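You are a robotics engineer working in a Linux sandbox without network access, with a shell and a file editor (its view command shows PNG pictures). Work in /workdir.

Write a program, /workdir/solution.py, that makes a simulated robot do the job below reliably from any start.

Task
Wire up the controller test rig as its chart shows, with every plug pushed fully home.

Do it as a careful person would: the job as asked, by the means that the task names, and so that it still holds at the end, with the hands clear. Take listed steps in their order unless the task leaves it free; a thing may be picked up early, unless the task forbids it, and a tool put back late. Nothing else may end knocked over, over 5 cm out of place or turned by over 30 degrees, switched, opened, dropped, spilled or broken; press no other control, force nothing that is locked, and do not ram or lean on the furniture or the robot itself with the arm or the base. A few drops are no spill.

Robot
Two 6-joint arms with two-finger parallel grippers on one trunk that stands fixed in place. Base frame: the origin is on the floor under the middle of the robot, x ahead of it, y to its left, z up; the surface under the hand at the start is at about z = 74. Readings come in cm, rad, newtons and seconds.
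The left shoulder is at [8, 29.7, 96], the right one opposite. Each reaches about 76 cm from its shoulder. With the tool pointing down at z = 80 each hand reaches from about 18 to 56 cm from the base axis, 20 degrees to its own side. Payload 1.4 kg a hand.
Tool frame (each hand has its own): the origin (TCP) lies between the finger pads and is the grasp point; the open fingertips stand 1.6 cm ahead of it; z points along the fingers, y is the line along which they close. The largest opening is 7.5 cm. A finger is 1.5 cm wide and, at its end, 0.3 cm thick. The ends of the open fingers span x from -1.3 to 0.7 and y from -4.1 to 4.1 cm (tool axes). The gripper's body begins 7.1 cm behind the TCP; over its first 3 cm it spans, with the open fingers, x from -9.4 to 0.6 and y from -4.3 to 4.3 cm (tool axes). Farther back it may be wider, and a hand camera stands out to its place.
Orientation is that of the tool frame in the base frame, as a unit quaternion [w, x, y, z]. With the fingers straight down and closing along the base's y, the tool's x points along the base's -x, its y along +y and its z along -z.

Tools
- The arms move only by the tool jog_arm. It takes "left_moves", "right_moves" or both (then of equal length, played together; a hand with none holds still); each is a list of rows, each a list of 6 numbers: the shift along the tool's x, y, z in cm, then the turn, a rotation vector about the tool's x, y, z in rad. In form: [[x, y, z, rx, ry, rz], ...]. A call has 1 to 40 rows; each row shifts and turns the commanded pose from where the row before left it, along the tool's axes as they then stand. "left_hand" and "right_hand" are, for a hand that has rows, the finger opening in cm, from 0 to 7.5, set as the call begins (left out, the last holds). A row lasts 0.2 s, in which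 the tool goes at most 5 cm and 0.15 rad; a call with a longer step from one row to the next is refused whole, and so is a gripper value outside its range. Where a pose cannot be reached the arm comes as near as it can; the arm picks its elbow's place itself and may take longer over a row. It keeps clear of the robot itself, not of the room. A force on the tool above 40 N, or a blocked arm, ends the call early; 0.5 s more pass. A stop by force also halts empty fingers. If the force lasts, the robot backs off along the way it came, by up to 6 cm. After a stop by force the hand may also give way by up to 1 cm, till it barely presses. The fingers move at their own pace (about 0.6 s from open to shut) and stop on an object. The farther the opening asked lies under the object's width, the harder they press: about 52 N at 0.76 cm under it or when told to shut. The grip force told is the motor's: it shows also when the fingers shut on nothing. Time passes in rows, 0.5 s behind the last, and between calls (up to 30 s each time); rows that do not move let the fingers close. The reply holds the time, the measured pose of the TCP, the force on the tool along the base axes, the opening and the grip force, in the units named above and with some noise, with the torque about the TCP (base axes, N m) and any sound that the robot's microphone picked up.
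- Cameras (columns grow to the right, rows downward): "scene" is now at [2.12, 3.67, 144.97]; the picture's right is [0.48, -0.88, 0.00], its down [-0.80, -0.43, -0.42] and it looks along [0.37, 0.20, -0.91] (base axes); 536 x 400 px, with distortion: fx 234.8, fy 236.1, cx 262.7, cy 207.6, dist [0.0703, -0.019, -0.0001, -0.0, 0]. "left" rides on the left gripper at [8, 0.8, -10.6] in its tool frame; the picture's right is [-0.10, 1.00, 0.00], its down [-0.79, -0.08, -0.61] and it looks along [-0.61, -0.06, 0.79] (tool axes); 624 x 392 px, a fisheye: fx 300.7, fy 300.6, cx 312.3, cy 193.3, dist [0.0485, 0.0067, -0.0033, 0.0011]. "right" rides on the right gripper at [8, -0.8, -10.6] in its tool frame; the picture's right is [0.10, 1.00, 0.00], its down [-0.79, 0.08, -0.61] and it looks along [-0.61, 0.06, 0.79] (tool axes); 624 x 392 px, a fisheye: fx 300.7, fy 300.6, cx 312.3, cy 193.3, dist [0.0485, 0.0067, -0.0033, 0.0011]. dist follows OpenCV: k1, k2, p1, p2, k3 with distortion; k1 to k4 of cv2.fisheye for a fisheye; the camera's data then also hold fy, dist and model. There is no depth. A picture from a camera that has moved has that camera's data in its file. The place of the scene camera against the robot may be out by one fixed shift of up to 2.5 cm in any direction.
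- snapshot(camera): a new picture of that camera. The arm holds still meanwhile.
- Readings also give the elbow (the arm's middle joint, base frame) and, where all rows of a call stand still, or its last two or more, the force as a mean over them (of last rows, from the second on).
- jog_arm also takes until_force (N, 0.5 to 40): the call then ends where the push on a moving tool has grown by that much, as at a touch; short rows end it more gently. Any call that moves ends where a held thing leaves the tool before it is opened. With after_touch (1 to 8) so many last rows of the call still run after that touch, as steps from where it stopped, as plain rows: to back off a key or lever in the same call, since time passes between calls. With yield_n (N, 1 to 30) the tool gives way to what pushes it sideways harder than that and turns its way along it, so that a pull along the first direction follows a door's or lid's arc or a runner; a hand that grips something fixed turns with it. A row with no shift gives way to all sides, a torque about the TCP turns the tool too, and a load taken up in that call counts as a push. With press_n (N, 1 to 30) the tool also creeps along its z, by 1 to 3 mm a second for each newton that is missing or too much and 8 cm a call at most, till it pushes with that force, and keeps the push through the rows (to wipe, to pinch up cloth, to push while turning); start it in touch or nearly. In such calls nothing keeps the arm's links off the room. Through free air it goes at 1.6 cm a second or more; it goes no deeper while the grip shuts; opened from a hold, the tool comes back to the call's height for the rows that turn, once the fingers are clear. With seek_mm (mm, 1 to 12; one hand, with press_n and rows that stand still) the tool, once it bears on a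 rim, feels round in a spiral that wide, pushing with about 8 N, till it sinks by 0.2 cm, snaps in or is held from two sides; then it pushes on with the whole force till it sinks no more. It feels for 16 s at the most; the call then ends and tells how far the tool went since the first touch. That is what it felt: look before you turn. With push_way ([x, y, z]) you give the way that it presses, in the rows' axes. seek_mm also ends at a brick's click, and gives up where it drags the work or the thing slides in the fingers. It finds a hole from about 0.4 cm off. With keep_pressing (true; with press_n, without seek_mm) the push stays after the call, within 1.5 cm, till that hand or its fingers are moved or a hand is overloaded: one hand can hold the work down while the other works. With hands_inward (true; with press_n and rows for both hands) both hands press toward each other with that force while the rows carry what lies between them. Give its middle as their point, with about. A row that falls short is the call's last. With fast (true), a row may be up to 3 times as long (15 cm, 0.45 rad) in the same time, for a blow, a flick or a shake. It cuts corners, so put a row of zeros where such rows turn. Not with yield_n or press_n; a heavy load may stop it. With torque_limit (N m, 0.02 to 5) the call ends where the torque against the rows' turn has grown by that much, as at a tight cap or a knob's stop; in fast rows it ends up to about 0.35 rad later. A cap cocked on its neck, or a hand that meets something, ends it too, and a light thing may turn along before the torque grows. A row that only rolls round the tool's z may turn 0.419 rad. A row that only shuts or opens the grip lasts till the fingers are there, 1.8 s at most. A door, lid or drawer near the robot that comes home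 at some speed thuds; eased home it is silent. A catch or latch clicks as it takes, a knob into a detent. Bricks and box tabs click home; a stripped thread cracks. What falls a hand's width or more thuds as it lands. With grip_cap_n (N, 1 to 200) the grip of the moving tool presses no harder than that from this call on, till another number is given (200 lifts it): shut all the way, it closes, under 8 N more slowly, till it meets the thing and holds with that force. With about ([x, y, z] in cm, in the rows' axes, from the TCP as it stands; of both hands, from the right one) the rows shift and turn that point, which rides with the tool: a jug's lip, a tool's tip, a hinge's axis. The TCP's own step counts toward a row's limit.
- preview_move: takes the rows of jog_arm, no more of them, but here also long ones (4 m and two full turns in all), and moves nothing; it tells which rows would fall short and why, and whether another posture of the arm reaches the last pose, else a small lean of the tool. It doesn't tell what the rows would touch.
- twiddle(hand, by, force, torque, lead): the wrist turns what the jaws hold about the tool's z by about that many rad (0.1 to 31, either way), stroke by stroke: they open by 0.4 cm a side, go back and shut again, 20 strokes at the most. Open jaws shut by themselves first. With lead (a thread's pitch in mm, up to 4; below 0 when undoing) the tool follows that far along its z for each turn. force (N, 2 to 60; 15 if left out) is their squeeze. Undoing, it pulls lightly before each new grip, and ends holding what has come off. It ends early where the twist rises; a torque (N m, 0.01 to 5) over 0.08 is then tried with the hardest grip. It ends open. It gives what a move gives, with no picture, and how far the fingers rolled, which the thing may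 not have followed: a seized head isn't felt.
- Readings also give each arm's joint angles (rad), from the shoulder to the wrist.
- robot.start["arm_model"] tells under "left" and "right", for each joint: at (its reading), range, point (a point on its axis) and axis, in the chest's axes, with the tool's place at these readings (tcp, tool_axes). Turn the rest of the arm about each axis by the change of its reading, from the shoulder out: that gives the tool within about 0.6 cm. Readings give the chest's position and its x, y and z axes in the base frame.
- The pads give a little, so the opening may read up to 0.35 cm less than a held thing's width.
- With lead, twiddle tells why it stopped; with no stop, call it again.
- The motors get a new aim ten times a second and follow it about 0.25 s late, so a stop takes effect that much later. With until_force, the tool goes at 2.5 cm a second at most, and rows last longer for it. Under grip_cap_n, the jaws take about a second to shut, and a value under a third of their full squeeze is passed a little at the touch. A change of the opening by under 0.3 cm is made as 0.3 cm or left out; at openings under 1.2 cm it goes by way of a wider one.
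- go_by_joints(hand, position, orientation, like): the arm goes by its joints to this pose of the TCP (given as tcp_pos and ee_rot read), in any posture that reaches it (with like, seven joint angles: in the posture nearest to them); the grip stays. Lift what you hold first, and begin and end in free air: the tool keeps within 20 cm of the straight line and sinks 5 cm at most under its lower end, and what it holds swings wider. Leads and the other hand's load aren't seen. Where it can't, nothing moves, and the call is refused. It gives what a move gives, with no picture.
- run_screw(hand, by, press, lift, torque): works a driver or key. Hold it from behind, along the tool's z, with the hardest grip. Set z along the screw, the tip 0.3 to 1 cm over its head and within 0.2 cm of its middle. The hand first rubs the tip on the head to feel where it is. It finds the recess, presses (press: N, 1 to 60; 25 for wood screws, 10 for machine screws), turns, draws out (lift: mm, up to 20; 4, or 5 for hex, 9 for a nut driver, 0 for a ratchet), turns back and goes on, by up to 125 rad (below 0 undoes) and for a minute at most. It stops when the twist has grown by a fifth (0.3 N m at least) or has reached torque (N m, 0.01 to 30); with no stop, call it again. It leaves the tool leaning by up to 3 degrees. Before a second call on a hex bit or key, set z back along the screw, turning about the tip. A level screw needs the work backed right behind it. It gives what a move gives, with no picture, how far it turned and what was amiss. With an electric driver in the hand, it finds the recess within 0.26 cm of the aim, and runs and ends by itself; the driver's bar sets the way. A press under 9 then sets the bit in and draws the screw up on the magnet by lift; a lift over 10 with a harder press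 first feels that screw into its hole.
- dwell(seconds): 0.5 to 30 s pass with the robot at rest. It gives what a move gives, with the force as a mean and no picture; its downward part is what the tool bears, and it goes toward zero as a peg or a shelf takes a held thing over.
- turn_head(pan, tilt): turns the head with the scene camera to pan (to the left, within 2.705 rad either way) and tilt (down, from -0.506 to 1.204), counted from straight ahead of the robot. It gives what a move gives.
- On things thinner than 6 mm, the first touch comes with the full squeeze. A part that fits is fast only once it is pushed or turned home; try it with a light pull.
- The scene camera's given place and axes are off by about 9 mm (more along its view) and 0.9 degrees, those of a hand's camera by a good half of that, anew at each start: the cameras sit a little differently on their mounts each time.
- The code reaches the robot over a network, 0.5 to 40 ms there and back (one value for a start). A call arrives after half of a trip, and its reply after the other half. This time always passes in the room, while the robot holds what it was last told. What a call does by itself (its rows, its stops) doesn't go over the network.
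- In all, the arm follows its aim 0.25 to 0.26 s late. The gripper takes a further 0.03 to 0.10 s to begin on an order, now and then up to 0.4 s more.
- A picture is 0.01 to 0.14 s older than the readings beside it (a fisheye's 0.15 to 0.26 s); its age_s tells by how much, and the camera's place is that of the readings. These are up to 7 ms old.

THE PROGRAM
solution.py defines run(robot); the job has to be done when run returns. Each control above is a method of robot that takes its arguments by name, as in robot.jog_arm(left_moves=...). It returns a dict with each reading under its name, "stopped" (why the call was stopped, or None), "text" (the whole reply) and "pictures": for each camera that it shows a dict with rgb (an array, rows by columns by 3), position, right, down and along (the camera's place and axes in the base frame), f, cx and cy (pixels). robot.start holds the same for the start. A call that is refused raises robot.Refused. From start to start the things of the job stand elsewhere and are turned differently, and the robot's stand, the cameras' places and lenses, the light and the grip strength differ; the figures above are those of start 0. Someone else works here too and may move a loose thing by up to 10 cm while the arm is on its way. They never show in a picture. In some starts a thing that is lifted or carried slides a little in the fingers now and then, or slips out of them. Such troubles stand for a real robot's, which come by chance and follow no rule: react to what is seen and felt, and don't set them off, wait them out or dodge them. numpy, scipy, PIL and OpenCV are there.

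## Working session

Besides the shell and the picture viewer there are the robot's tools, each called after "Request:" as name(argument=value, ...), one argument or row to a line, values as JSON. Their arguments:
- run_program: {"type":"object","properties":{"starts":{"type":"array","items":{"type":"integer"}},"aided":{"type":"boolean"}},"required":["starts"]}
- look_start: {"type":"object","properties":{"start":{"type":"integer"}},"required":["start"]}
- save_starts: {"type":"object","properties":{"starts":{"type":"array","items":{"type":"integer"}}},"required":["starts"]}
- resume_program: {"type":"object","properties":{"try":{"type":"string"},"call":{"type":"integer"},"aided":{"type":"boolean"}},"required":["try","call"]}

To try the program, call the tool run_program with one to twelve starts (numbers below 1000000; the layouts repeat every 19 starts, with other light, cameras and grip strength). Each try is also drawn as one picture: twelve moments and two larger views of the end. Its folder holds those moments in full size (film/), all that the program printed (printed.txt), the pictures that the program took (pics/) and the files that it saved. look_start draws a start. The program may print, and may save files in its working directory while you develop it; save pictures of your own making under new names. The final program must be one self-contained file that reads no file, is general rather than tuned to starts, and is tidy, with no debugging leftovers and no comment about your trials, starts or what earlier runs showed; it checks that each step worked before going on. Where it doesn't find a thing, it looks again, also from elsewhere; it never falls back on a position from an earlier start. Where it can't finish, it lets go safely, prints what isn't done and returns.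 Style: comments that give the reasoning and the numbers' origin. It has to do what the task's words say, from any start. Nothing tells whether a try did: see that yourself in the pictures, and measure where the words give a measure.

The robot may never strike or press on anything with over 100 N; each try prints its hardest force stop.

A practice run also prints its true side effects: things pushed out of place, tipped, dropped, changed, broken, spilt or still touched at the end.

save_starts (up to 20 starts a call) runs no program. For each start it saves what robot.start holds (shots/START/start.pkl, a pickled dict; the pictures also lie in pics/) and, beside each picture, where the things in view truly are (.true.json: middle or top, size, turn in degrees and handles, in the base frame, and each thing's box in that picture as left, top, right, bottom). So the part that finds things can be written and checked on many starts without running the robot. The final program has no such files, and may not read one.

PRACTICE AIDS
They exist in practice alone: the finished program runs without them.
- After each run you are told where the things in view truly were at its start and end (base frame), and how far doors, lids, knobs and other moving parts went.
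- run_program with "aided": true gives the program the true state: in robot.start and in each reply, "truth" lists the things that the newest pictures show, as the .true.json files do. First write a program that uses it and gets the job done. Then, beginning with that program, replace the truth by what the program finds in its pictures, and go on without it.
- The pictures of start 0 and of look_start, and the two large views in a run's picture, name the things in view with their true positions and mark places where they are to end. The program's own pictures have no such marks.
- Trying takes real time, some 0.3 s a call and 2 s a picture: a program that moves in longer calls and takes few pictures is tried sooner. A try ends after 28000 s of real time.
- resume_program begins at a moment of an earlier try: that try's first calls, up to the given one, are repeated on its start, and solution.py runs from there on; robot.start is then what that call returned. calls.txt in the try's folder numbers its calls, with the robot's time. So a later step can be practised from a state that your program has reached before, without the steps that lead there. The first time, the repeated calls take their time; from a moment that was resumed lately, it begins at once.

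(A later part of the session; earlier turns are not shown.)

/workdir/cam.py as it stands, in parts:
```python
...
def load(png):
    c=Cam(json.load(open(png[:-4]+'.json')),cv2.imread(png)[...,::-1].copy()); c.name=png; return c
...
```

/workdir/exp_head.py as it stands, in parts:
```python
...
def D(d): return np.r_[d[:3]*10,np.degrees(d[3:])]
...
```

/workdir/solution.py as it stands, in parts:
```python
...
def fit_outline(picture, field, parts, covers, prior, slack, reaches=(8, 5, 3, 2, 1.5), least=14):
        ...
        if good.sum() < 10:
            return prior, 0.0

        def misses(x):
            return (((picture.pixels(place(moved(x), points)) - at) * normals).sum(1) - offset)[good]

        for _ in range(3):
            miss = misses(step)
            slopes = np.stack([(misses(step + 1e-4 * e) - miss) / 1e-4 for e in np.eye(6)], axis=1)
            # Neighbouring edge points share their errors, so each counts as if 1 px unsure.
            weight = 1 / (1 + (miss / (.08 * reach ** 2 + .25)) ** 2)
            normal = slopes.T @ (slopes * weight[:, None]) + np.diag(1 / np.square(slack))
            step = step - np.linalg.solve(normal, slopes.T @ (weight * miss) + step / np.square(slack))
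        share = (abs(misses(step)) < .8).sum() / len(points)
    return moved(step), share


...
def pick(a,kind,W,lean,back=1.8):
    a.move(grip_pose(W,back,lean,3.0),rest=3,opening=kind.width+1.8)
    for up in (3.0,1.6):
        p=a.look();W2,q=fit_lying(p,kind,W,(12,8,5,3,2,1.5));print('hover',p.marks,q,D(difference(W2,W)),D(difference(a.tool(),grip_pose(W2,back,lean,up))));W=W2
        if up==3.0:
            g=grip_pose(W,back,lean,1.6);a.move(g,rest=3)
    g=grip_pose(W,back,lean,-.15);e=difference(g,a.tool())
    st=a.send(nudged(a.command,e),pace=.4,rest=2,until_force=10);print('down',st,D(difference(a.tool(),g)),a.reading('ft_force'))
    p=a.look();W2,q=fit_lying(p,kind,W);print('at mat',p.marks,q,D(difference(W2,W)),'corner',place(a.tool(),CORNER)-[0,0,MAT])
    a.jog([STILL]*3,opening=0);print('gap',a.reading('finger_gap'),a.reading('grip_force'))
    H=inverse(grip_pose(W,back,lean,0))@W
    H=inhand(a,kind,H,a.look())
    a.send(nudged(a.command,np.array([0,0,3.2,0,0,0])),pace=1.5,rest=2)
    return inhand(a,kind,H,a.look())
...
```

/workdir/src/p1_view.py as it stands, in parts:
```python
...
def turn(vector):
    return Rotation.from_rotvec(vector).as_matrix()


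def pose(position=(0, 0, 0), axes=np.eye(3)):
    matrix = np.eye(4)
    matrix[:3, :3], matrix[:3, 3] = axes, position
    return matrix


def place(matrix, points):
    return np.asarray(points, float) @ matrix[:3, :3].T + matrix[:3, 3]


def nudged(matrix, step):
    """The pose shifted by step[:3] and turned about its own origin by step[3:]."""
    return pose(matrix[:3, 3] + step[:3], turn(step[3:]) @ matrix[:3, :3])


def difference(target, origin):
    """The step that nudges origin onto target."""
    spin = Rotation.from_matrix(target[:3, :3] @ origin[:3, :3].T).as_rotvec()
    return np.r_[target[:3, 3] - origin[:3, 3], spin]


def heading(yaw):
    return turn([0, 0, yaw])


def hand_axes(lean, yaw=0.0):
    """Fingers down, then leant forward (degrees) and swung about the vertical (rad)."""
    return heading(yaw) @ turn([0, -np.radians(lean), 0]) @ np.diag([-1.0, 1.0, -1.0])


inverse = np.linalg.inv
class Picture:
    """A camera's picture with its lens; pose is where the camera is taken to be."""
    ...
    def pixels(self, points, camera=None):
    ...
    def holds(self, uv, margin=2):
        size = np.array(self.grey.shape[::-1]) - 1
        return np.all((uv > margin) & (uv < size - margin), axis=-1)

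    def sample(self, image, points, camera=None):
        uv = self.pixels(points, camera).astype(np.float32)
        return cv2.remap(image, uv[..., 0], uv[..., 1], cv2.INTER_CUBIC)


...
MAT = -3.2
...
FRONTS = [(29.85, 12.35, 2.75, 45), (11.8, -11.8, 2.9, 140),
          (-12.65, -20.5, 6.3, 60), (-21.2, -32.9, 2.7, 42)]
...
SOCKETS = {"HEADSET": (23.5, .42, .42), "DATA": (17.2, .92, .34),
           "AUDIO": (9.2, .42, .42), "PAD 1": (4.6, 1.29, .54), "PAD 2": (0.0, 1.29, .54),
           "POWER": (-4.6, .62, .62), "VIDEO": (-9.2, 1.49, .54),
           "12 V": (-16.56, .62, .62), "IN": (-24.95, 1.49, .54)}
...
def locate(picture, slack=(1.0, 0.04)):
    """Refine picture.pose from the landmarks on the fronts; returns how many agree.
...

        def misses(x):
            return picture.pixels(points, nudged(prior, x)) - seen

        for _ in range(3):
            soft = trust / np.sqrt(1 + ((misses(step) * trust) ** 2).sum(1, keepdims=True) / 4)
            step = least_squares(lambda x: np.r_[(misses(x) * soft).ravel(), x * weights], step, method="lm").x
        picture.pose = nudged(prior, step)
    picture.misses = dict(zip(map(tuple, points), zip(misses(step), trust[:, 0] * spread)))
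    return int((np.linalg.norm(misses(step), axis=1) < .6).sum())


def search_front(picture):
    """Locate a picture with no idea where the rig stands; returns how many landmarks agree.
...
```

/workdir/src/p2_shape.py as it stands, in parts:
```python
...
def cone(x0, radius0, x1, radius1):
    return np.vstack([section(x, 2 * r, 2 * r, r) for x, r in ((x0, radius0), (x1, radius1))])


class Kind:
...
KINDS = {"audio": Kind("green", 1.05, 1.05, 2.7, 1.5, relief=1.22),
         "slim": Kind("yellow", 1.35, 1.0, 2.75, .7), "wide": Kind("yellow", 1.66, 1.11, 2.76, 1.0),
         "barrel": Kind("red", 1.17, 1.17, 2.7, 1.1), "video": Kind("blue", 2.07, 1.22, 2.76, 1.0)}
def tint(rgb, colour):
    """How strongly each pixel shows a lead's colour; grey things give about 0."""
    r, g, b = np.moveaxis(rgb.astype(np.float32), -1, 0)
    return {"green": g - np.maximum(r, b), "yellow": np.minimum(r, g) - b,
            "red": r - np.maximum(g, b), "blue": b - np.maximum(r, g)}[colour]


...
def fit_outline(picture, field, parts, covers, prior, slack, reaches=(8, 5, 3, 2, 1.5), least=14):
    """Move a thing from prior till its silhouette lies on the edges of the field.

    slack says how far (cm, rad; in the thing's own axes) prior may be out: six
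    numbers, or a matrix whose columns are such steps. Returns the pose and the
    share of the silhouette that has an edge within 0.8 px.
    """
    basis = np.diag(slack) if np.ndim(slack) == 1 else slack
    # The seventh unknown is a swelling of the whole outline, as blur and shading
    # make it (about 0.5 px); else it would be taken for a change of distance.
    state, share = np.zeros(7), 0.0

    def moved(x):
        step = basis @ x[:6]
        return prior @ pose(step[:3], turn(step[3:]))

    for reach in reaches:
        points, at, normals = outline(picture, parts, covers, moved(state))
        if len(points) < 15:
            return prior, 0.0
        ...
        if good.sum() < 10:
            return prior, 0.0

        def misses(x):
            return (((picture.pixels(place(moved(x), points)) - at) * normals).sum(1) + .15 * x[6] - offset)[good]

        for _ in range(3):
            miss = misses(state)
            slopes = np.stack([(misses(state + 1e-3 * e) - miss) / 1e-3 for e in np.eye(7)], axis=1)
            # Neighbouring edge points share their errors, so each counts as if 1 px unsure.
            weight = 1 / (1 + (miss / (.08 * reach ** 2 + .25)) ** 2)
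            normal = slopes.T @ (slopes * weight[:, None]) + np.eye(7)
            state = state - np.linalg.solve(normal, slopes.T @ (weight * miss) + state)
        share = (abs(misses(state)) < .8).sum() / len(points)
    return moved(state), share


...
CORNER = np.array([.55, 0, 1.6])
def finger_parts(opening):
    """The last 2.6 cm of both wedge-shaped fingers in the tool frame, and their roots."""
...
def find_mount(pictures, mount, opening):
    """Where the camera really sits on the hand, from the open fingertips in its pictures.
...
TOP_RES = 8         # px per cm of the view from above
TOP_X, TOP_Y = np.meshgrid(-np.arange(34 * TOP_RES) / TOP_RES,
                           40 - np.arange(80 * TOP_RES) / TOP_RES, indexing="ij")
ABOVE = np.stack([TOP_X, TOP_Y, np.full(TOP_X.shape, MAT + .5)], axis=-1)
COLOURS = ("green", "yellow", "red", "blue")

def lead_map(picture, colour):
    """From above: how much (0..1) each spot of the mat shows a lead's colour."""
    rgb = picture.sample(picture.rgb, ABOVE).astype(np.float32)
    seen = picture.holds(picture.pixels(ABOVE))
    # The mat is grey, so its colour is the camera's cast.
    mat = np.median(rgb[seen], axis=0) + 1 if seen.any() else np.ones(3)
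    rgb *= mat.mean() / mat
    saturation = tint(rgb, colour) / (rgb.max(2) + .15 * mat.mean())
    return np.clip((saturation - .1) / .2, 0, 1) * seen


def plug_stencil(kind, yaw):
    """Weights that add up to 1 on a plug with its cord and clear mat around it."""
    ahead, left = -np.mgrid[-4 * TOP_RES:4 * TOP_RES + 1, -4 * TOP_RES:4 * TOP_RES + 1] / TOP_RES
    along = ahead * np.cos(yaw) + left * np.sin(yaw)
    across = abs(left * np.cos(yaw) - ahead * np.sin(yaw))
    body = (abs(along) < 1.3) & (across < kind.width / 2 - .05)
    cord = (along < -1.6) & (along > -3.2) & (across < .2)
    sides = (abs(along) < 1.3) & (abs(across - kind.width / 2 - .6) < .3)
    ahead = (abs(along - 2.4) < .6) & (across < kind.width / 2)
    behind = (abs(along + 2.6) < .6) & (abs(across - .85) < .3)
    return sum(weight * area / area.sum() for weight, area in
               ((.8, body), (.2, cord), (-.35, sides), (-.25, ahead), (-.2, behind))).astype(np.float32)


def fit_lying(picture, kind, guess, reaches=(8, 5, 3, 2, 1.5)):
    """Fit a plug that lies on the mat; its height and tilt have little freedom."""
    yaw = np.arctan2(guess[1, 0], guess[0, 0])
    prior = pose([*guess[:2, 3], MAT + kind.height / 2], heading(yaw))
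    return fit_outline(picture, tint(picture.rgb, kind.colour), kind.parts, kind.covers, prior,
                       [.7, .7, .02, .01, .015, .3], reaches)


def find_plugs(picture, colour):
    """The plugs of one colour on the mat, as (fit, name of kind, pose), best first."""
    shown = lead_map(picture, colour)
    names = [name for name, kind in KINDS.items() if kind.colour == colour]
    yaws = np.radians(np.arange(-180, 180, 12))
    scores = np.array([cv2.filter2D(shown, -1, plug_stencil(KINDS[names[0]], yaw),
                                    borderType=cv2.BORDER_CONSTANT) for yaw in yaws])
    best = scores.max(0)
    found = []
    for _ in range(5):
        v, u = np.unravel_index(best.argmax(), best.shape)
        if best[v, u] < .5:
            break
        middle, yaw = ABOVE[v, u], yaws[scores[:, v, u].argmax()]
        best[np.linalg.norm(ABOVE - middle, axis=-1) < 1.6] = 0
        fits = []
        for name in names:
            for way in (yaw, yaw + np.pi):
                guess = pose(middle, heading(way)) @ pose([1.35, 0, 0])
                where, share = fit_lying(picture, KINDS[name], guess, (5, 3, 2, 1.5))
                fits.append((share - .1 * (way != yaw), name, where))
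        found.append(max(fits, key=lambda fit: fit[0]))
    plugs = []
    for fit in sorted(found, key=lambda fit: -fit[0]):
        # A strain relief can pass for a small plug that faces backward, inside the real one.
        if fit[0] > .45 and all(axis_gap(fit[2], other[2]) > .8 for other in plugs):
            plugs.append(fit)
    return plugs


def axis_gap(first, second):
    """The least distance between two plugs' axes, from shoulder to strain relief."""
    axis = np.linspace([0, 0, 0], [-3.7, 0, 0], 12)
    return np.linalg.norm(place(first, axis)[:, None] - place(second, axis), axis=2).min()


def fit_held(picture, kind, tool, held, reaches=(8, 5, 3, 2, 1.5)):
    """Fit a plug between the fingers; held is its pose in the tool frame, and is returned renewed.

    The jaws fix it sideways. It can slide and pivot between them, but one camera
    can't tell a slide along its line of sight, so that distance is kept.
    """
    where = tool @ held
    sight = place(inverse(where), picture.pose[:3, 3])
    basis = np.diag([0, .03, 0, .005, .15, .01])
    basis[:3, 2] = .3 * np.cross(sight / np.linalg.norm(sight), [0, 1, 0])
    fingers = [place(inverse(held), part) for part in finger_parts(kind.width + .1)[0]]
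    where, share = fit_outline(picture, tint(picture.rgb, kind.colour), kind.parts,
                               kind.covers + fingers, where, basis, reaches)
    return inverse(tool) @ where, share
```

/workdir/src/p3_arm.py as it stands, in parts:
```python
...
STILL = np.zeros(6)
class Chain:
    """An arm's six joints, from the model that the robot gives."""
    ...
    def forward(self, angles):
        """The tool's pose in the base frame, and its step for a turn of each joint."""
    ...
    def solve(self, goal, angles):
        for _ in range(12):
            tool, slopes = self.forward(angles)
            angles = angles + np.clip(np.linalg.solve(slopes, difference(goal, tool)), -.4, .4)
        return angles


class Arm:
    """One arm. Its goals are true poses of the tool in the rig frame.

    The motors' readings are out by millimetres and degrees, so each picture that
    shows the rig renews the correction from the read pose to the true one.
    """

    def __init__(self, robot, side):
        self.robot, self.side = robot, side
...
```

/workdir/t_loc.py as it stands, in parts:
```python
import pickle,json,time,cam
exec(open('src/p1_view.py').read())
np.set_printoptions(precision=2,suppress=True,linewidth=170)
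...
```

```bash
cd /workdir; python - <<'E'
s=open('src/p1_view.py').read()
s=s.replace("""    picture.misses = dict(zip(map(tuple, points), zip(misses(step), trust[:, 0] * spread)))\n""","")
s=s.replace('''def hand_axes(''','''def yaw_of(matrix):
    return np.arctan2(matrix[1, 0], matrix[0, 0])


def hand_axes(''')
open('src/p1_view.py','w').write(s)
s=open('src/p2_shape.py').read()
s=s.replace("""    yaw = np.arctan2(guess[1, 0], guess[0, 0])
    prior = pose([*guess[:2, 3], MAT + kind.height / 2], heading(yaw))""","""    prior = pose([*guess[:2, 3], MAT + kind.height / 2], heading(yaw_of(guess)))""")
s=s.replace('''

def fit_held(''','''

def fit_plugged(picture, kind, socket):
    """Fit a plug that sits in a socket, at whatever depth it shows best."""
    fits = [fit_outline(picture, tint(picture.rgb, kind.colour), kind.parts, kind.covers,
                        pose([x, SOCKETS[socket][0], 0]), [.4, .06, .02, .01, .01, .02], (4, 3, 2, 1.5))
            for x in (0, -.5, -1)]
    return max(fits, key=lambda fit: fit[1])


def fit_held(''')
open('src/p2_shape.py','w').write(s)
s=open('src/p3_arm.py').read()
s=s[:s.index('class Arm:')]+'''class Trouble(Exception):
    """A step did not work; the job looks at the bench again and goes on from what it sees."""


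class Arm:
    """One arm. Its goals are true poses of the tool in the rig frame.

    The motors' readings are out by millimetres and degrees, so each picture that
    shows the rig renews the error from the read pose to the true one. The tool also
    comes to rest beside its command; that lag is learnt and added to each goal.
    """

    # N cm/rad, from the lag of each joint against its torque. The wrist is 25 times softer.
    STIFFNESS = np.array([400, 400, 400, 15, 15, 15]) * 100.0

    def __init__(self, robot, side):
        self.robot, self.side = robot, side
        self.sign = 1 if side == "left" else -1
        self.reply = robot.start
        self.chain = Chain(robot.start, side)
        self.command = self.read()
        self.first_picture = Picture(robot.start["pictures"][side])
        self.mount = self.given_mount = inverse(self.read()) @ self.first_picture.read
        self.frame = pose()         # base frame to rig frame
        self.error = self.lag = STILL
        self.sounds = ""

    def reading(self, name):
        return np.array(self.reply[f"{self.side}_{name}"])

    def read(self):
        w, x, y, z = self.reading("ee_rot")
        return pose(self.reading("tcp_pos"), Rotation.from_quat([x, y, z, w]).as_matrix())

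    def angles(self):
        return self.reading("joint angles")[Chain.JOINTS]

    def tool(self):
        return nudged(self.frame @ self.read(), self.error)

    def aim(self, goal):
        """The command (base frame) that brings the tool to a goal."""
        return nudged(inverse(self.frame) @ nudged(goal, -self.error), self.lag)

    def loaded(self, goal, force, point):
        """The command that holds the tool at a goal while it exerts a force at a point (tool frame).

        A command that merely lies ahead of the tool would bend the soft wrist and
        turn the push downward, so each joint is led by its own share of the load.
        """
        angles = self.chain.solve(self.aim(goal), self.angles())
        torques = self.chain.forward(angles)[1].T @ np.r_[force, np.cross(goal[:3, :3] @ point, force)]
        return self.chain.forward(angles + torques / self.STIFFNESS)[0]

    def rows(self, commands, pace):
        """Rows that lead from the present command through the given ones, pace cm at most each."""
        rows = []
        for start, end in zip([self.command] + commands, commands):
            step = difference(end, start)
            count = int(max(np.linalg.norm(step[:3]) / pace, np.linalg.norm(step[3:]) / .14)) + 1
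            for k in range(count):
                axes = nudged(start, step * k / count)[:3, :3]
                rows.append(np.r_[step[:3] @ axes, step[3:] @ axes] / count)
        return rows

    def jog(self, rows, opening=None, **options):
        """Run rows and keep track of the commanded pose; returns why they were stopped."""
        if len(rows) > 40:
            return self.jog(rows[:40], opening, **options) or self.jog(rows[40:], **options)
        options[self.side + "_moves"] = [row.tolist() for row in rows]
        if opening is not None:
            options[self.side + "_hand"] = float(opening)
        self.reply = self.robot.jog_arm(**options)
        self.sounds += str(self.reply.get("heard", ""))
        path = [self.command]
        for row in rows:
            path += [path[-1] @ pose(row[:3] * k / 10, turn(row[3:] * k / 10)) for k in range(1, 11)]
        stopped = self.reply["stopped"]
        if not stopped:
            self.command = path[-1]
        elif "the measured one" in stopped:
            self.command = self.read()
        else:
            # The command then lies on the path, as far along as the tool got.
            self.command = min(path, key=lambda p: np.linalg.norm(p[:3, 3] - self.read()[:3, 3]))
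        log(self, 'jog', len(rows), opening, stopped)  #DBG
        return stopped

    def send(self, commands, pace=4.0, rest=2, **options):
        """Go through commands; the rows of rest let the arm stop before a picture is taken."""
        return self.jog(self.rows(commands, pace) + [STILL] * rest, **options)

    def move(self, *goals, **options):
        """Go through goals in free air."""
        stopped = self.send([self.aim(goal) for goal in goals], **options)
        miss = difference(self.command, self.read())
        if stopped or np.linalg.norm(miss[:3]) > 2.5:
            raise Trouble(f"the {self.side} arm did not get where it was sent")
        # Friction makes each single lag a millimetre or two unsure, so it is averaged.
        self.lag = self.lag + .6 * (miss - self.lag)

    def grip(self, opening):
        self.jog([STILL] * 3, opening)
        return float(self.reading("finger_gap"))

    def reaches(self, *goals):
        """Whether the arm can go through these goals without meeting its limits or the robot."""
        rows = self.rows([self.aim(goal) for goal in goals], 8.0)
        if len(rows) > 40:
            return False
        reply = self.robot.preview_move(**{self.side + "_moves": [row.tolist() for row in rows]})
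        log(self, 'preview', reply["text"][:200])  #DBG
        return "fall short" not in reply["text"]

    def snapshot(self):
        reply = self.robot.snapshot(camera=self.side)
        self.sounds += str(reply.get("heard", ""))
        return Picture(reply["pictures"][self.side])

    def look(self):
        """A picture, placed in the rig frame by the landmarks if enough of them show."""
        picture = self.snapshot()
        read = self.frame @ picture.read @ inverse(self.given_mount)
        picture.pose = nudged(read, self.error) @ self.mount
        guess = picture.pose.copy()
        picture.marks = locate(picture)
        if picture.marks >= 5:
            self.error = difference(picture.pose @ inverse(self.mount), read)
        else:
            picture.pose = guess
        picture.tool = picture.pose @ inverse(self.mount)
        return picture

    def find_rig(self, places):
        """Look for the rig from these places (base frame), then learn how the camera sits."""
        pictures = [self.first_picture]
        for position, lean in places:
            self.send([pose(position, hand_axes(lean))], rest=3, opening=7.5)
            pictures.append(self.snapshot())
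            if search_front(pictures[-1]) >= 10:
                break
        else:
            return False
        picture = pictures[-1]
        self.frame = pose(picture.pose[:3, 3] - picture.read[:3, 3])
        self.error = difference(picture.pose @ inverse(self.mount), self.frame @ self.read())
        # Over the light mat the dark fingers show best.
        for x, lean in ((-17, 3), (-14, -8)):
            self.move(pose([x, 16 * self.sign, 20], hand_axes(lean)))
            pictures.append(self.snapshot())
        mount, share = find_mount(pictures, self.mount, float(self.reading("finger_gap")))
        log(self, 'mount', share, D(difference(mount, self.mount)), self.frame[:3, 3], D(self.error))  #DBG
        if share < .5:
            return False
        self.error = difference(self.tool() @ self.mount @ inverse(mount), self.frame @ self.read())
        self.mount = mount
        return True
'''
open('src/p3_arm.py','w').write(s)
E
cat > src/p4_room.py <<'E'


# ---------------------------------------------------------------- room for the hand

WALL = 35.6         # the side wall, beside the dock (rig frame)


def hand_points(opening):
    """Points on the hand's outside in the tool frame: fingers, rail, camera and wrist."""
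    half = opening / 2
    far_edge = np.array([(-.58, half + .3, 1.6), (-2.66, half + .7, -1), (-4, half + 1, -2.2),
                         (-6.5, half + 1.6, -3.8), (-9.4, half + 2.7, -5.5), (-9.4, 4.3, -9.5)])
    points = np.vstack([np.linspace(far_edge[:-1], far_edge[1:], 6).reshape(-1, 3),
                        [(.55, half + .3, 1.6), (.6, half + 2.7, -6.5), (.6, 4.3, -9.5),
                         (10.2, 2.3, -12.5), (8.7, 2.3, -14), (-11.5, 3, -15), (.5, 3.5, -26)]])
    return np.vstack([points, points * [1, -1, 1]])


def hand_fits(tool, opening):
    """Whether the hand keeps off the wall, the fronts and what stands 2 cm behind them."""
    x, y, z = place(tool, hand_points(opening)).T
    hits = (y > WALL) | ((x > 2) & (z < 15))
    for left, right, top, _ in FRONTS:
        hits |= (x > -.1) & (y < left + .3) & (y > right - .3) & (z < top + .2)
    return not hits.any()


class Plug:
    """A plug as it was last seen."""

    def __init__(self, name, where, picture, socket=None):
        self.name, self.kind, self.pose, self.picture = name, KINDS[name], where, picture
        self.socket = socket        # the socket that it hangs in, if it isn't on the mat

    def at(self, back):
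        return place(self.pose, [-back, 0, 0])


class Grip:
    """A way to take a plug: the hand's lean (degrees), and how far behind the shoulder
    the fingers' lowest corner comes down. A reversed hand faces the plug's cord."""

    def __init__(self, lean, back, reverse=False):
        self.lean, self.back, self.reverse = lean, back, reverse
        self.room = 0.0

    def opening(self, kind):
        # Each finger needs its 0.3 cm of thickness and some air out of the room beside the plug.
        return kind.width + 2 * np.clip(.55 * (self.room - .3), .3, .8)

    def tool(self, plug, above=0.0):
        axes = hand_axes(self.lean, yaw_of(plug.pose) + np.pi * self.reverse)
        corner = plug.at(self.back) + [0, 0, above - plug.kind.height / 2]
        tool = pose(corner - axes @ CORNER, axes)
        # Leant backward, the fingers' other corner is the lower one.
        tool[2, 3] += 1.13 * max(0, -np.sin(np.radians(self.lean)))
        return tool


def grip_room(plug, plugged):
    """A function that tells how much free room (cm) the fingers have on both sides of a grip."""
    picture, kind = plug.picture, plug.kind
    own = np.zeros(picture.grey.shape, np.uint8)
    for part in kind.parts + [cone(-kind.length, .3, -6, .5)]:
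        hull = cv2.convexHull(picture.pixels(place(plug.pose, part)).round().astype(np.int32))
        cv2.fillConvexPoly(own, hull, 1)
    own = cv2.dilate(own, np.ones((5, 5)))
    along, across = np.meshgrid(np.arange(-7, 3, .1), np.arange(-3.5, 3.55, .1))
    flat = place(pose(plug.pose[:3, 3], heading(yaw_of(plug.pose))), np.stack([along, across, 0 * along], -1))

    def taken(colour, height):
        points = flat * [1, 1, 0] + [0, 0, height]
        shown = picture.sample(picture.leads[colour], points) > .5
        return shown & (picture.sample(own, points) == 0) if colour == kind.colour else shown

    low = np.any([taken(colour, MAT + .3) for colour in COLOURS], axis=0)
    # A plugged cord leaves its socket straight and sinks to the mat within some 12 cm.
    high = np.zeros_like(low)
    for socket, colour in plugged.items():
        aside = abs(flat[..., 1] - SOCKETS[socket][0])
        high |= taken(colour, -.9) & (flat[..., 0] > -10) & (aside < 1.2 - .3 * flat[..., 0])
        high |= (flat[..., 0] > -4) & (aside < .8)

    def room(grip):
        middle = -grip.back + (.55 - grip.lean / 70) * (-1 if grip.reverse else 1)
        gaps = np.r_[abs(across[low & (abs(along - middle) < .9)]),
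                     abs(across[high & (abs(along - middle) < 2.2)]) - .5, 3.0]
        return gaps.min() - kind.width / 2

    return room
E
python - <<'E'
s=open('/workdir/src/p2_shape.py').read()
a=s.index('def lead_map');b=s.index('def plug_stencil')
s=s[:a]+'''def mark_leads(picture):
    """Note in the picture how much (0..1) each pixel shows each lead's colour."""
    seen = picture.holds(picture.pixels(ABOVE))
    # The mat is grey, so its colour is the camera's cast.
    mat = np.median(picture.sample(picture.rgb, ABOVE)[seen], axis=0) + 1 if seen.any() else np.ones(3)
    rgb = (picture.rgb * (mat.mean() / mat)).astype(np.float32)
    picture.leads = {colour: np.clip((tint(rgb, colour) / (rgb.max(2) + .15 * float(mat.mean())) - .1) / .2, 0, 1)
                     for colour in COLOURS}


'''+s[b:]
s=s.replace("shown = lead_map(picture, colour)","shown = picture.sample(picture.leads[colour], ABOVE)")
open('/workdir/src/p2_shape.py','w').write(s)
E
```

```text
(no output)
```

```bash
cd /workdir; python - <<'E'
s=open('src/p2_shape.py').read()
s=s.replace('''    # The seventh unknown is a swelling of the whole outline, as blur and shading
    # make it (about 0.5 px); else it would be taken for a change of distance.
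    state, share = np.zeros(7), 0.0
''','''    state, share = np.zeros(6), 0.0
''').replace("basis @ x[:6]","basis @ x").replace(" + .15 * x[6] - offset"," - offset").replace("np.eye(7)","np.eye(6)")
s=s.replace("def fit_lying(picture, kind, guess, reaches=(8, 5, 3, 2, 1.5)):","def fit_lying(picture, kind, guess, reaches=(8, 5, 3, 2, 1.5), covers=()):")
s=s.replace("kind.parts, kind.covers, prior,\n                       [.7","kind.parts, [*kind.covers, *covers], prior,\n                       [.7")
s=s.replace('''    fingers = [place(inverse(held), part) for part in finger_parts(kind.width + .1)[0]]
    where, share = fit_outline(picture, tint(picture.rgb, kind.colour), kind.parts,
                               kind.covers + fingers, where, basis, reaches)
''','''    where, share = fit_outline(picture, tint(picture.rgb, kind.colour), kind.parts,
                               kind.covers + jaws_on(kind, held), where, basis, reaches)
''').replace('''def fit_held(picture, kind, tool, held,''','''def jaws_on(kind, held):
    """The fingertips, shut on a plug, in the plug's frame."""
    return [place(inverse(held), part) for part in finger_parts(kind.width + .1)[0]]


def fit_held(picture, kind, held,''').replace("    where = tool @ held\n","    where = picture.tool @ held\n").replace("return inverse(tool) @ where, share","return inverse(picture.tool) @ where, share")
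open('src/p2_shape.py','w').write(s)
E
cat > src/p5_job.py <<'E'


# ---------------------------------------------------------------- handling one plug

class Errand:
    """One arm takes one plug, and pushes it into a socket or lays it down elsewhere."""

    def __init__(self, arm, plug, grip):
        self.arm, self.plug, self.grip, self.kind = arm, plug, grip, plug.kind
        self.held = None            # the plug's pose in the tool frame

    def way_in(self):
        """Down to the plug. The hand comes in from the front, since the robot's stand overhangs the mat."""
        over = self.grip.tool(self.plug, 5.0)
        over[0, 3] = max(over[0, 3], min(over[0, 3] + 4, -11))
        high = nudged(over, [min(0, -7 - over[0, 3]), 0, 6, 0, 0, 0])
        return high, over, self.grip.tool(self.plug, 1.7), self.grip.tool(self.plug)

    def refit(self, reaches=(12, 8, 5, 3, 2, 1.5), covers=()):
        picture = self.arm.look()
        if self.plug.socket:
            where, share = fit_plugged(picture, self.kind, self.plug.socket)
        else:
            where, share = fit_lying(picture, self.kind, self.plug.pose, reaches, covers)
        log(self.arm, 'refit', picture.marks, round(share, 2), D(difference(where, self.plug.pose)))  #DBG
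        if share < .4:
            raise Trouble("the plug is no longer where it was seen")
        self.plug.pose = where
        return picture

    def off_aim(self, above):
        """How far the fingers are from their place: along the plug, across it and upward."""
        corners = [place(tool, CORNER) for tool in (self.arm.tool(), self.grip.tool(self.plug, above))]
        return (corners[0] - corners[1]) @ self.plug.pose[:3, :3]

    def take(self):
        arm, kind = self.arm, self.kind
        opening = self.grip.opening(kind)
        arm.move(*self.way_in()[:2], opening=opening)
        self.refit()
        play = (opening - kind.width) / 2
        for above in (1.7, .8):
            for _ in range(4):
                arm.move(self.grip.tool(self.plug, above), pace=2.0)
                self.refit()
                along, across, _ = self.off_aim(above)
                log(arm, 'hover', above, self.off_aim(above))  #DBG
                if abs(across) < .35 * play and abs(along) < .2 * (1 + above):
                    break
        for _ in range(3):
            if self.plug.socket:
                arm.move(self.grip.tool(self.plug), pace=.4)
            else:
                # The plugs are 1 cm high, so the fingertips have to touch the mat.
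                drop = self.off_aim(0)[2] + .15
                arm.send([nudged(arm.command, [0, 0, -drop, 0, 0, 0])], pace=.4, until_force=10)
            self.refit()
            log(arm, 'down', self.off_aim(0), arm.reading('ft_force'))  #DBG
            if self.off_aim(0)[2] < .16:
                break
        gap = arm.grip(0)
        log(arm, 'gap', gap, kind.width)  #DBG
        # The pads give by about 0.1 cm; a cord caught beside the plug would add 0.4.
        if not -.3 < gap - kind.width < .12:
            raise Trouble("the fingers did not shut on the plug alone")
        self.plug.pose = self.centred(arm.tool(), self.plug.pose)
        picture = self.refit((8, 5, 3, 2, 1.5), jaws_on(kind, inverse(arm.tool()) @ self.plug.pose))
        self.held = inverse(picture.tool) @ self.plug.pose
        log(arm, 'held', place(inverse(self.held), CORNER))  #DBG

    def centred(self, tool, where):
        """A plug's pose once the jaws have shut on it and lined it up."""
        middle = place(inverse(tool) @ where, [-self.grip.back, 0, 0]) * [1, 0, 1]
        yaw = np.arctan2(-tool[0, 1], tool[1, 1]) + np.pi * self.grip.reverse
        return pose(place(tool, middle), heading(yaw)) @ pose([self.grip.back, 0, 0])

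    def watch(self):
        """See how the plug sits in the fingers now; returns its pose in the rig frame."""
        if self.arm.reading("finger_gap") < self.kind.width - .45:
            self.held = None
            raise Trouble("the plug slipped out of the fingers")
        picture = self.arm.look()
        held, share = fit_held(picture, self.kind, self.held)
        if share < .5:
            # It may have slid, or pivoted about the pads.
            guesses = [nudged(pose(axes=turn([0, pitch, 0])) @ self.held, [shift, 0, 0, 0, 0, 0])
                       for pitch in (-.3, -.15, 0, .15, .3) for shift in (-.4, 0, .4)]
            held, share = max([(held, share + .1)] + [fit_held(picture, self.kind, guess) for guess in guesses],
                              key=lambda fit: fit[1])
        if share < .3:
            raise Trouble("the plug can't be made out in the fingers")
        self.held = held
        where = picture.tool @ held
        log(self.arm, 'watch', picture.marks, round(share, 2), 'sh', where[:3, 3], 'rot', D(difference(where, pose()))[3:], 'c', place(inverse(held), CORNER))  #DBG
        return where

    def holding(self, where):
        """The tool's pose that puts the plug at this pose."""
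        return where @ inverse(self.held)

    def lift(self, height):
        """Raise the plug to a height, and forward from under the stand's edge."""
        start = self.arm.tool()
        rise = height - (start @ self.held)[2, 3]
        ahead = np.clip(-11 - start[0, 3], 0, 4)
        self.arm.move(nudged(start, [0, 0, 1.5, 0, 0, 0]), nudged(start, [ahead, 0, rise, 0, 0, 0]), pace=1.5)
        self.watch()

    def before(self, socket, gap, height=0.0):
        """The tool's pose that holds the plug's tip this far before a socket."""
        return self.holding(pose([-gap - self.kind.tip, SOCKETS[socket][0], height]))

    def tip_offset(self, where, socket):
        return place(where, [self.kind.tip, 0, 0]) - [0, SOCKETS[socket][0], 0]

    def insert(self, socket, height):
        """Carry the plug to its socket at this height and push it home."""
        arm = self.arm
        if not self.plug.socket:
            self.lift(height)
            arm.move(self.before(socket, 2.5, height), pace=2.5)
            self.watch()
        for _ in range(3):
            arm.move(self.before(socket, 1.3), pace=1.0)
            self.watch()
            if not hand_fits(self.before(socket, -self.kind.tip), self.kind.width):
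                raise Trouble("with this grip the hand would meet the device")
            for _ in range(4):
                arm.move(self.before(socket, .5), pace=.5)
                if np.linalg.norm(self.tip_offset(self.watch(), socket)[1:]) < .12:
                    break
            if self.push(socket):
                return
        raise Trouble(f"the plug did not go home in {socket}")

    def push(self, socket):
        """Push with a growing force till the plug snaps home; returns whether it did."""
        arm, y = self.arm, SOCKETS[socket][0]
        arm.sounds = ""
        arm.send([arm.aim(self.before(socket, -.35))], pace=.2)
        where = self.watch()
        trim = np.zeros(3)
        for force, sway in PUSHES:
            offset = self.tip_offset(where, socket) * [0, 1, 1]
            if force <= 9 and np.linalg.norm(offset) > .1:
                trim = np.clip(trim - .6 * offset, -.4, .4)
            shoulder = [where[0, 3] + .1, y, 0] + trim
            circle = [[0, 1.5 * sway * np.sin(a), sway * np.cos(a)] for a in np.arange(8) * np.pi / 4 * (sway > 0)]
            load = np.array([force, 0, -1.4 * max(0, force - 22)])
            stopped = arm.send([arm.loaded(self.holding(pose(shoulder + step)), load, self.held[:3, 3])
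                                for step in np.array(circle[:8 if sway else 0] + [[0, 0, 0]])], pace=.6)
            where = self.watch()
            log(arm, 'push', force, arm.sounds, self.tip_offset(where, socket), 'trim', trim, arm.reading('ft_force'), stopped)  #DBG
            if "snap" in arm.sounds:
                break
        # A little of the push stays, so that easing off doesn't pull the plug out again.
        arm.send([arm.loaded(self.holding(pose([where[0, 3], y, 0] + trim)), np.array([1.5, 0, 0]), self.held[:3, 3])], pace=1.5)
        where = self.watch()
        log(arm, 'RESULT', socket, arm.sounds, force, where[:3, 3] - [0, y, 0], arm.reading('ft_force'))  #DBG
        return "snap" in arm.sounds

    def lay(self, where, height):
        """Carry the plug at this height and lay it on the mat."""
        arm = self.arm
        arm.move(self.holding(nudged(where, [0, 0, height - where[2, 3], 0, 0, 0])), pace=2.5)
        arm.look()
        arm.move(self.holding(nudged(where, [0, 0, .8, 0, 0, 0])), pace=1.5)
        arm.send([arm.aim(self.holding(nudged(where, [0, 0, -.05, 0, 0, 0])))], pace=.4, until_force=8)

    def let_go(self):
        """Open, and rise clear of the plug and the devices."""
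        arm = self.arm
        if arm.reading("finger_gap") < self.kind.width + .5:
            arm.grip(self.kind.width + 1.2)
        self.held = None
        here = arm.tool()
        if here[2, 3] < 6:
            ahead = np.clip(-11 - here[0, 3], -.3, 4)
            arm.send([arm.aim(nudged(here, step)) for step in
                      ([0, 0, 1.5, 0, 0, 0], [ahead, 0, max(2, 3 - here[2, 3]), 0, 0, 0],
                       [np.clip(here[0, 3] + ahead, -11, -7) - here[0, 3], 0, 9 - here[2, 3], 0, 0, 0])], pace=2.0, rest=0)


# Force (N) and the radius (cm) of a small circling that helps the tip into the mouth.
PUSHES = [(4, .15), (7, .2), (9, .15), (12, .1), (15, 0), (18, 0), (20, 0), (22, 0), (25, 0), (28, 0)]


# ---------------------------------------------------------------- the job

WIRING = {"HEADSET": "audio", "AUDIO": "audio", "DATA": "slim", "PAD 2": "wide",
          "POWER": "barrel", "12 V": "barrel", "VIDEO": "video", "IN": "video"}
# Where the hands look from: x, y (to each hand's side) and lean. The second view shows the sockets.
VIEWS = [(-16.5, 16, 3), (-9, 14, 3), (-17, 23, -10), (-12, 12, -12)]


def path_gap(point, path):
    """The distance from a point to a polyline on the mat, and the x where it is least."""
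    spots = np.linspace(path[:-1], path[1:], 30).reshape(-1, 2)
    gaps = np.linalg.norm(spots - point[:2], axis=1)
    return gaps.min(), spots[gaps.argmin(), 0]


class Job:
    def __init__(self, robot):
        self.robot = robot
        self.arms = [Arm(robot, "left"), Arm(robot, "right")]
        self.wiring = WIRING
        self.home = set()
        self.setbacks = []          # (kind, place, grip) of each try that failed, or laid a plug aside
        self.pictures = []

    def plugged(self):
        return {socket: KINDS[self.wiring[socket]].colour for socket in self.home}

    def open_sockets(self, name):
        return sorted((s for s in self.wiring if self.wiring[s] == name and s not in self.home),
                      key=lambda s: SOCKETS[s][0])

    def look_round(self, view):
        x, y, lean = view
        # The arm that worked last goes first, to make way.
        for arm in sorted(self.arms, key=lambda arm: arm.tool()[2, 3]):
            arm.move(pose([x, y * arm.sign, 20], hand_axes(lean)), opening=3.0)
        pictures = [arm.look() for arm in self.arms]
        for picture in pictures:
            mark_leads(picture)
        return pictures

    def check_sockets(self, pictures):
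        """Renew which plugs are home; returns those that hang in their socket only part way."""
        loose = []
        for socket, name in self.wiring.items():
            fits = [(*fit_plugged(p, KINDS[name], socket), p) for p in pictures]
            where, share, picture = max(fits, key=lambda fit: fit[1] - .01 * abs(fit[2].pose[1, 3] - fit[0][1, 3]))
            log(self.arms[0], 'check', socket, round(share, 2), where[:3, 3] - [0, SOCKETS[socket][0], 0])  #DBG
            # A plug that has not snapped in stands 0.3 cm or more proud.
            if share > .55 and where[0, 3] > -.2:
                self.home.add(socket)
            elif share > .55:
                self.home.discard(socket)
                loose.append(Plug(name, where, picture, socket))
            elif share < .3:
                self.home.discard(socket)
        return loose

    def survey(self):
        """The plugs that are not home yet, looked for from more places until none is missing."""
        found, loose = [], []
        self.pictures = []
        for view in VIEWS:
            pictures = self.look_round(view)
            self.pictures += pictures
            if view is VIEWS[1]:
                loose = self.check_sockets(pictures)
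            for picture in pictures:
                for colour in COLOURS:
                    found += [(share - .006 * abs(where[1, 3] - picture.pose[1, 3]), Plug(name, where, picture))
                              for share, name, where in find_plugs(picture, colour)]
            plugs = list(loose)
            for _, plug in sorted(found, key=lambda fit: -fit[0]):
                wanted = len(self.open_sockets(plug.name)) - sum(other.name == plug.name for other in plugs)
                if wanted > 0 and all(axis_gap(plug.pose, other.pose) > .8 for other in plugs):
                    plugs.append(plug)
            if len(plugs) + len(self.home) == len(self.wiring) and (plugs or view is VIEWS[1]):
                break
        log(self.arms[0], 'SURVEY', VIEWS.index(view), [p.marks for p in self.pictures], ' '.join('%s(%.1f,%.1f,%+.0f)' % (p.name, *p.pose[:2, 3], np.degrees(yaw_of(p.pose))) for p in plugs))  #DBG
        return plugs

    def cord_path(self, plug, socket):
        """Roughly where a plug's cord will run from its socket: straight out, then to the lead's bend."""
        shown = plug.picture.sample(plug.picture.leads[plug.kind.colour], ABOVE) > .5
        behind = shown & (TOP_X < -15)
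        y = SOCKETS[socket][0]
        return np.array([(0, y), (-6.5, y), (-20, TOP_Y[behind].mean() if behind.any() else plug.pose[1, 3])])

    @staticmethod
    def covered(point, path):
        """How much (0..1) a cord on this path would be in the way of a grip at this point."""
        gap, x = path_gap(point, path)
        # Near its socket the cord hangs in the air, where the fingers are thicker.
        return np.clip(np.interp(x, [-14, -8], [1.8, 3.0]) - gap, 0, 1)

    def arm_for(self, *ys):
        return self.arms[0] if np.mean(ys) > self.arms[0].frame[1, 3] else self.arms[1]

    def choose(self, plugs):
        """The best next errand and its socket, or None for a plug that is to be laid elsewhere first."""
        sockets = {}
        for name in KINDS:
            alike = sorted((p for p in plugs if p.name == name and not p.socket), key=lambda p: p.pose[1, 3])
            free = [s for s in self.open_sockets(name) if s not in [p.socket for p in plugs]]
            if len(alike) < len(free):
                free.sort(key=lambda s: min([abs(SOCKETS[s][0] - p.pose[1, 3]) for p in alike] + [99]))
            sockets.update(zip(alike, free))
        sockets.update({plug: plug.socket for plug in plugs if plug.socket})
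        paths = {plug: self.cord_path(plug, socket) for plug, socket in sockets.items()}
        cover = {(plug, other): self.covered(other.at(2), paths[plug])
                 for plug in paths for other in paths if other is not plug}
        options = []
        for plug, socket in sockets.items():
            room = grip_room(plug, self.plugged())
            covers = sum(share for (first, _), share in cover.items() if first is plug)
            blocks = max([share for (_, second), share in cover.items() if second is plug] + [0])
            direct = [Grip(lean, back) for lean in (40, 36, 32) for back in (1.9, 2.2, 1.6)]
            aside = [Grip(lean, back, reverse) for lean in (10, -15) for back, reverse in
                     ((1.9, False), (1.3, False), (2.6, False), (.9, True))] * (not plug.socket)
            for grip in direct + aside:
                grip.room = room(grip)
                tool = grip.tool(plug)
                seated = pose([0, SOCKETS[socket][0], 0]) @ inverse(plug.pose) @ tool
                turned = abs(np.arctan2(-tool[0, 1], tool[1, 1]))
                if not hand_fits(tool, grip.opening(plug.kind)) or turned > (1.1 if grip in direct else 1.9):
                    continue
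                cost = min(15, 12 * np.exp(.8 - 4 * grip.room)) + .5 * abs(grip.back - 1.9)
                cost += sum(1 + 3 * (vars(grip)["back"] == other.back and grip.lean == other.lean)
                            for name, spot, other in self.setbacks
                            if name == plug.name and np.linalg.norm(spot - plug.pose[:3, 3]) < 2)
                if grip in aside:
                    cost += 6 - 2.5 * blocks + abs(grip.lean - 10) / 25 + grip.reverse
                    cost += 1.5 * sum(name == plug.name and other.lean < 20 for name, _, other in self.setbacks)
                    options.append((cost, plug, grip, socket, False))
                # 0.25 cm of margin for the grip landing nearer to the shoulder than planned.
                elif hand_fits(nudged(seated, [.25, 0, 0, 0, 0, 0]), plug.kind.width + 1.2):
                    cost += 5 * covers - .7 * blocks + (40 - grip.lean) / 10 - .02 * plug.pose[0, 3]
                    options.append((cost, plug, grip, socket, True))
        for cost, plug, grip, socket, direct in sorted(options, key=lambda option: option[0]):
            errand = Errand(self.arm_for(plug.pose[1, 3], SOCKETS[socket][0]), plug, grip)
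            self.make_way(errand.arm)
            if errand.arm.reaches(*errand.way_in()):
                others = [path for other, path in paths.items() if other is not plug]
                spot = None if direct else self.free_spot(plug, socket, others)
                log(errand.arm, 'CHOSEN', plug.name, socket, direct, 'cost %.1f room %.2f' % (cost, grip.room), grip.lean, grip.back, grip.reverse, None if direct else spot[:3, 3])  #DBG
                return errand, socket, spot
        return None

    def free_spot(self, plug, socket, paths):
        """Where to lay a plug: facing the rig, near its socket, clear of all cords now and later."""
        taken = np.zeros(TOP_X.shape, bool)
        for picture in self.pictures[:2]:
            near = abs(TOP_Y - picture.pose[1, 3]) < 20
            for colour in set(COLOURS) - {plug.kind.colour}:
                taken |= near & (picture.sample(picture.leads[colour], ABOVE) > .5)
        free = cv2.distanceTransform((~taken).astype(np.uint8), cv2.DIST_L2, 3) / TOP_RES
        paths = paths + [np.array([(0, SOCKETS[s][0]), (-10, SOCKETS[s][0])]) for s in self.home]

        def cost(spot):
            x, y = spot
            clear = free[round(-x * TOP_RES):round((3.5 - x) * TOP_RES), round((40 - y) * TOP_RES)].min()
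            return (4 * max(0, plug.kind.width / 2 + 1.6 - clear) + .06 * abs(y - SOCKETS[socket][0])
                    + .08 * np.hypot(x - plug.pose[0, 3], y - plug.pose[1, 3])
                    + 3 * sum(self.covered(np.array([x - 2, y]), path) for path in paths))

        x, y = min(((x, y) for x in np.arange(-11, -3.9, 1.0) for y in np.arange(-30, 27, .5)), key=cost)
        return pose([x, y, MAT + plug.kind.height / 2])

    def make_way(self, arm):
        """Send the other arm to its own side."""
        other = self.arms[self.arms[0] is arm]
        goal = pose([-14, 26 if other.side == "left" else -40, 22], hand_axes(5))
        if np.linalg.norm(difference(goal, other.tool())[:3]) > 3:
            other.move(goal, rest=0)

    def carry_height(self, start, end):
        """As low as may be, so that a plug that slips has little way to fall; but over plugged cords."""
        low, high = min(start, end) - 2, max(start, end) + 2
        return 1.7 if any(low < SOCKETS[socket][0] < high for socket in self.home) else 0.0

    def do(self, errand, socket, spot):
        plug = errand.plug
        setback = (plug.name, plug.pose[:3, 3], errand.grip)
        try:
            errand.take()
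            if spot is None:
                errand.insert(socket, self.carry_height(plug.pose[1, 3], SOCKETS[socket][0]))
                self.home.add(socket)
            else:
                self.setbacks.append(setback)
                height = self.carry_height(plug.pose[1, 3], spot[1, 3]) or -1.0
                errand.lift(height)
                if errand.grip.reverse:
                    # The wrist can't swing a reversed plug all the way round in one go.
                    spot = spot @ pose([-1.5, 0, 0], heading(np.copysign(1.6, yaw_of(plug.pose))))
                errand.lay(spot, height)
        except Trouble as trouble:
            print(f"{plug.kind.colour} lead: {trouble}")
            self.setbacks.append(setback)
            if errand.held is not None:
                where = errand.arm.tool() @ errand.held
                spot = pose([min(where[0, 3], -6), where[1, 3], MAT + plug.kind.height / 2], heading(yaw_of(where)))
                with contextlib.suppress(Trouble):
                    errand.lay(spot, where[2, 3])
        errand.let_go()

    def run(self):
        for arm in self.arms:
            # Leant forward, a hand's camera sees the whole bench past its fingers.
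            arm.send([pose([32, 28 * arm.sign, 97], hand_axes(20))], rest=0)
        for arm in self.arms:
            places = [([34, y, 93], 35) for y in ((22, 30, 12) if arm.side == "left" else (-6, 2, -16))]
            if not arm.find_rig(places):
                print("Not done: the test rig was not found.")
                return
            arm.move(pose([-14, 26 if arm.side == "left" else -40, 22], hand_axes(5)), rest=0, opening=3.0)
        for _ in range(30):
            plugs = self.survey()
            choice = self.choose(plugs)
            if choice is None:
                break
            self.do(*choice)
        missing = [socket for socket in self.wiring if socket not in self.home]
        print("Not done: no plug is home in " + ", ".join(missing) if missing else "All plugs are home.")


def run(robot):
    Job(robot).run()
E
sed -i '1s/^/import contextlib\n/' src/p1_view.py
cat > dbg.py <<'E'


np.set_printoptions(precision=2,suppress=True,linewidth=250)
def D(d): return np.r_[d[:3]*10,np.degrees(d[3:])]
LOGF=[];NP=[0]
def log(arm,*a):
    if not LOGF: LOGF.append(open('log.txt','w'))
    if a[0]=='jog' and not a[-1] and not arm.reply.get('heard'): return
    if a[0]=='jog': a=a[:3]+((a[3] or '')[:110],arm.reply.get('heard'))
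    if a[0]=='preview' and 'every row' in a[1]: return
    print('%.0f %s #%d'%(arm.reply['clock'],arm.side[0],NP[0]),*a,file=LOGF[0],flush=True)
_snap=Arm.snapshot
def _snapshot(self):
    NP[0]+=1;return _snap(self)
Arm.snapshot=_snapshot
E
cat > build.sh <<'E'
#!/bin/bash
cd /workdir
if [ "$1" = final ]; then cat src/p*.py | grep -v '#DBG' > solution.py; else cat src/p*.py dbg.py $1 > solution.py; fi
python -c "import ast;ast.parse(open('/workdir/solution.py').read())" && wc -l solution.py
E
chmod +x build.sh; ./build.sh
```

```text
1235 solution.py
```

Request:
run_program(
  starts=[8],
)

```text
start 8: the program ran to its end; ended at 557 s after 533 calls; force stops 1, the hardest at 40 N; side effects: none; picture: runs/013_start8/film.png
truly, at the start (base frame, cm): green lead middle [31.2, 38.5, 74.2]; green audio plug middle [41.0, 45.5, 74.5], turned -77.0 degrees; green audio plug middle [43.1, 36.6, 74.5], turned -77.0 degrees; yellow lead middle [32.1, 26.6, 74.2]; yellow slim data plug middle [43.7, 27.9, 74.5], turned -107.0 degrees; yellow wide data plug middle [41.2, 19.0, 74.5], turned -107.0 degrees; red lead middle [27.3, 8.6, 74.2]; red barrel plug middle [39.1, 9.8, 74.6], turned -107.0 degrees; red barrel plug middle [36.3, 1.0, 74.6], turned -107.0 degrees; blue lead middle [29.2, -9.1, 74.2]; blue video plug middle [39.5, -3.2, 74.6], turned -83.0 degrees; blue video plug middle [40.6, -12.3, 74.6], turned -83.0 degrees; door lever middle [8.9, 52.2, 102.1], turned to -0.0 degrees (shut 0.0, open 40.0); stick module carton middle [37.0, -28.6, 75.0], turned -90.0 degrees; battery carton middle [46.0, -28.6, 74.9], turned -90.0 degrees; spares box left side middle [29.0, -37.2, 74.1], turned to 0.0 degrees (shut 90.0, open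 0.0)
truly, at the end (base frame, cm): green lead middle [36.3, 30.8, 75.6]; green audio plug middle [47.1, 38.0, 77.2], turned -90.0 degrees; green audio plug middle [47.0, 23.7, 77.2], turned -90.0 degrees; yellow lead middle [36.7, 23.0, 75.6]; yellow slim data plug middle [46.7, 31.7, 77.2], turned -89.0 degrees; yellow wide data plug middle [46.8, 14.5, 77.2], turned -90.0 degrees; red lead middle [36.1, 4.1, 75.7]; red barrel plug middle [46.9, 9.9, 77.2], turned -91.0 degrees; red barrel plug middle [46.5, -2.1, 77.2], turned -91.0 degrees; blue lead middle [36.5, -2.6, 75.7]; blue video plug middle [46.8, 5.3, 77.1], turned -89.0 degrees; blue video plug middle [46.8, -10.5, 77.2], turned -90.0 degrees; door lever middle [8.9, 52.2, 102.1], turned to -0.0 degrees (shut 0.0, open 40.0); stick module carton middle [37.0, -28.6, 75.0], turned -90.0 degrees; battery carton middle [46.0, -28.6, 74.9], turned -90.0 degrees; spares box left side middle [29.0, -37.2, 74.1], turned to 0.0 degrees (shut 90.0, open 0.0)
truly, parts that move: door lever turns from 0 (shut) to 40 (open) degrees: -0 at the start, -0 to -0 on the way, -0 at the end; spares box left side turns from 90 (shut) to 0 (open) degrees: 0 at the start, 0 to 0 on the way, 0 at the end; spares box left back ear turns from 90 (shut) to 0 (open) degrees: 0 at the start, 0 to 0 on the way, 0 at the end; spares box left lid wing turns from 90 (shut) to 0 (open) degrees: 0 at the start, 0 to 0 on the way, 0 at the end
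red lead: with this grip the hand would meet the device
red lead: the right arm did not get where it was sent
red lead: the right arm did not get where it was sent
red lead: the plug is no longer where it was seen
red lead: the right arm did not get where it was sent
red lead: the plug is no longer where it was seen
red lead: the right arm did not get where it was sent
Not done: no plug is home in 12 V
```

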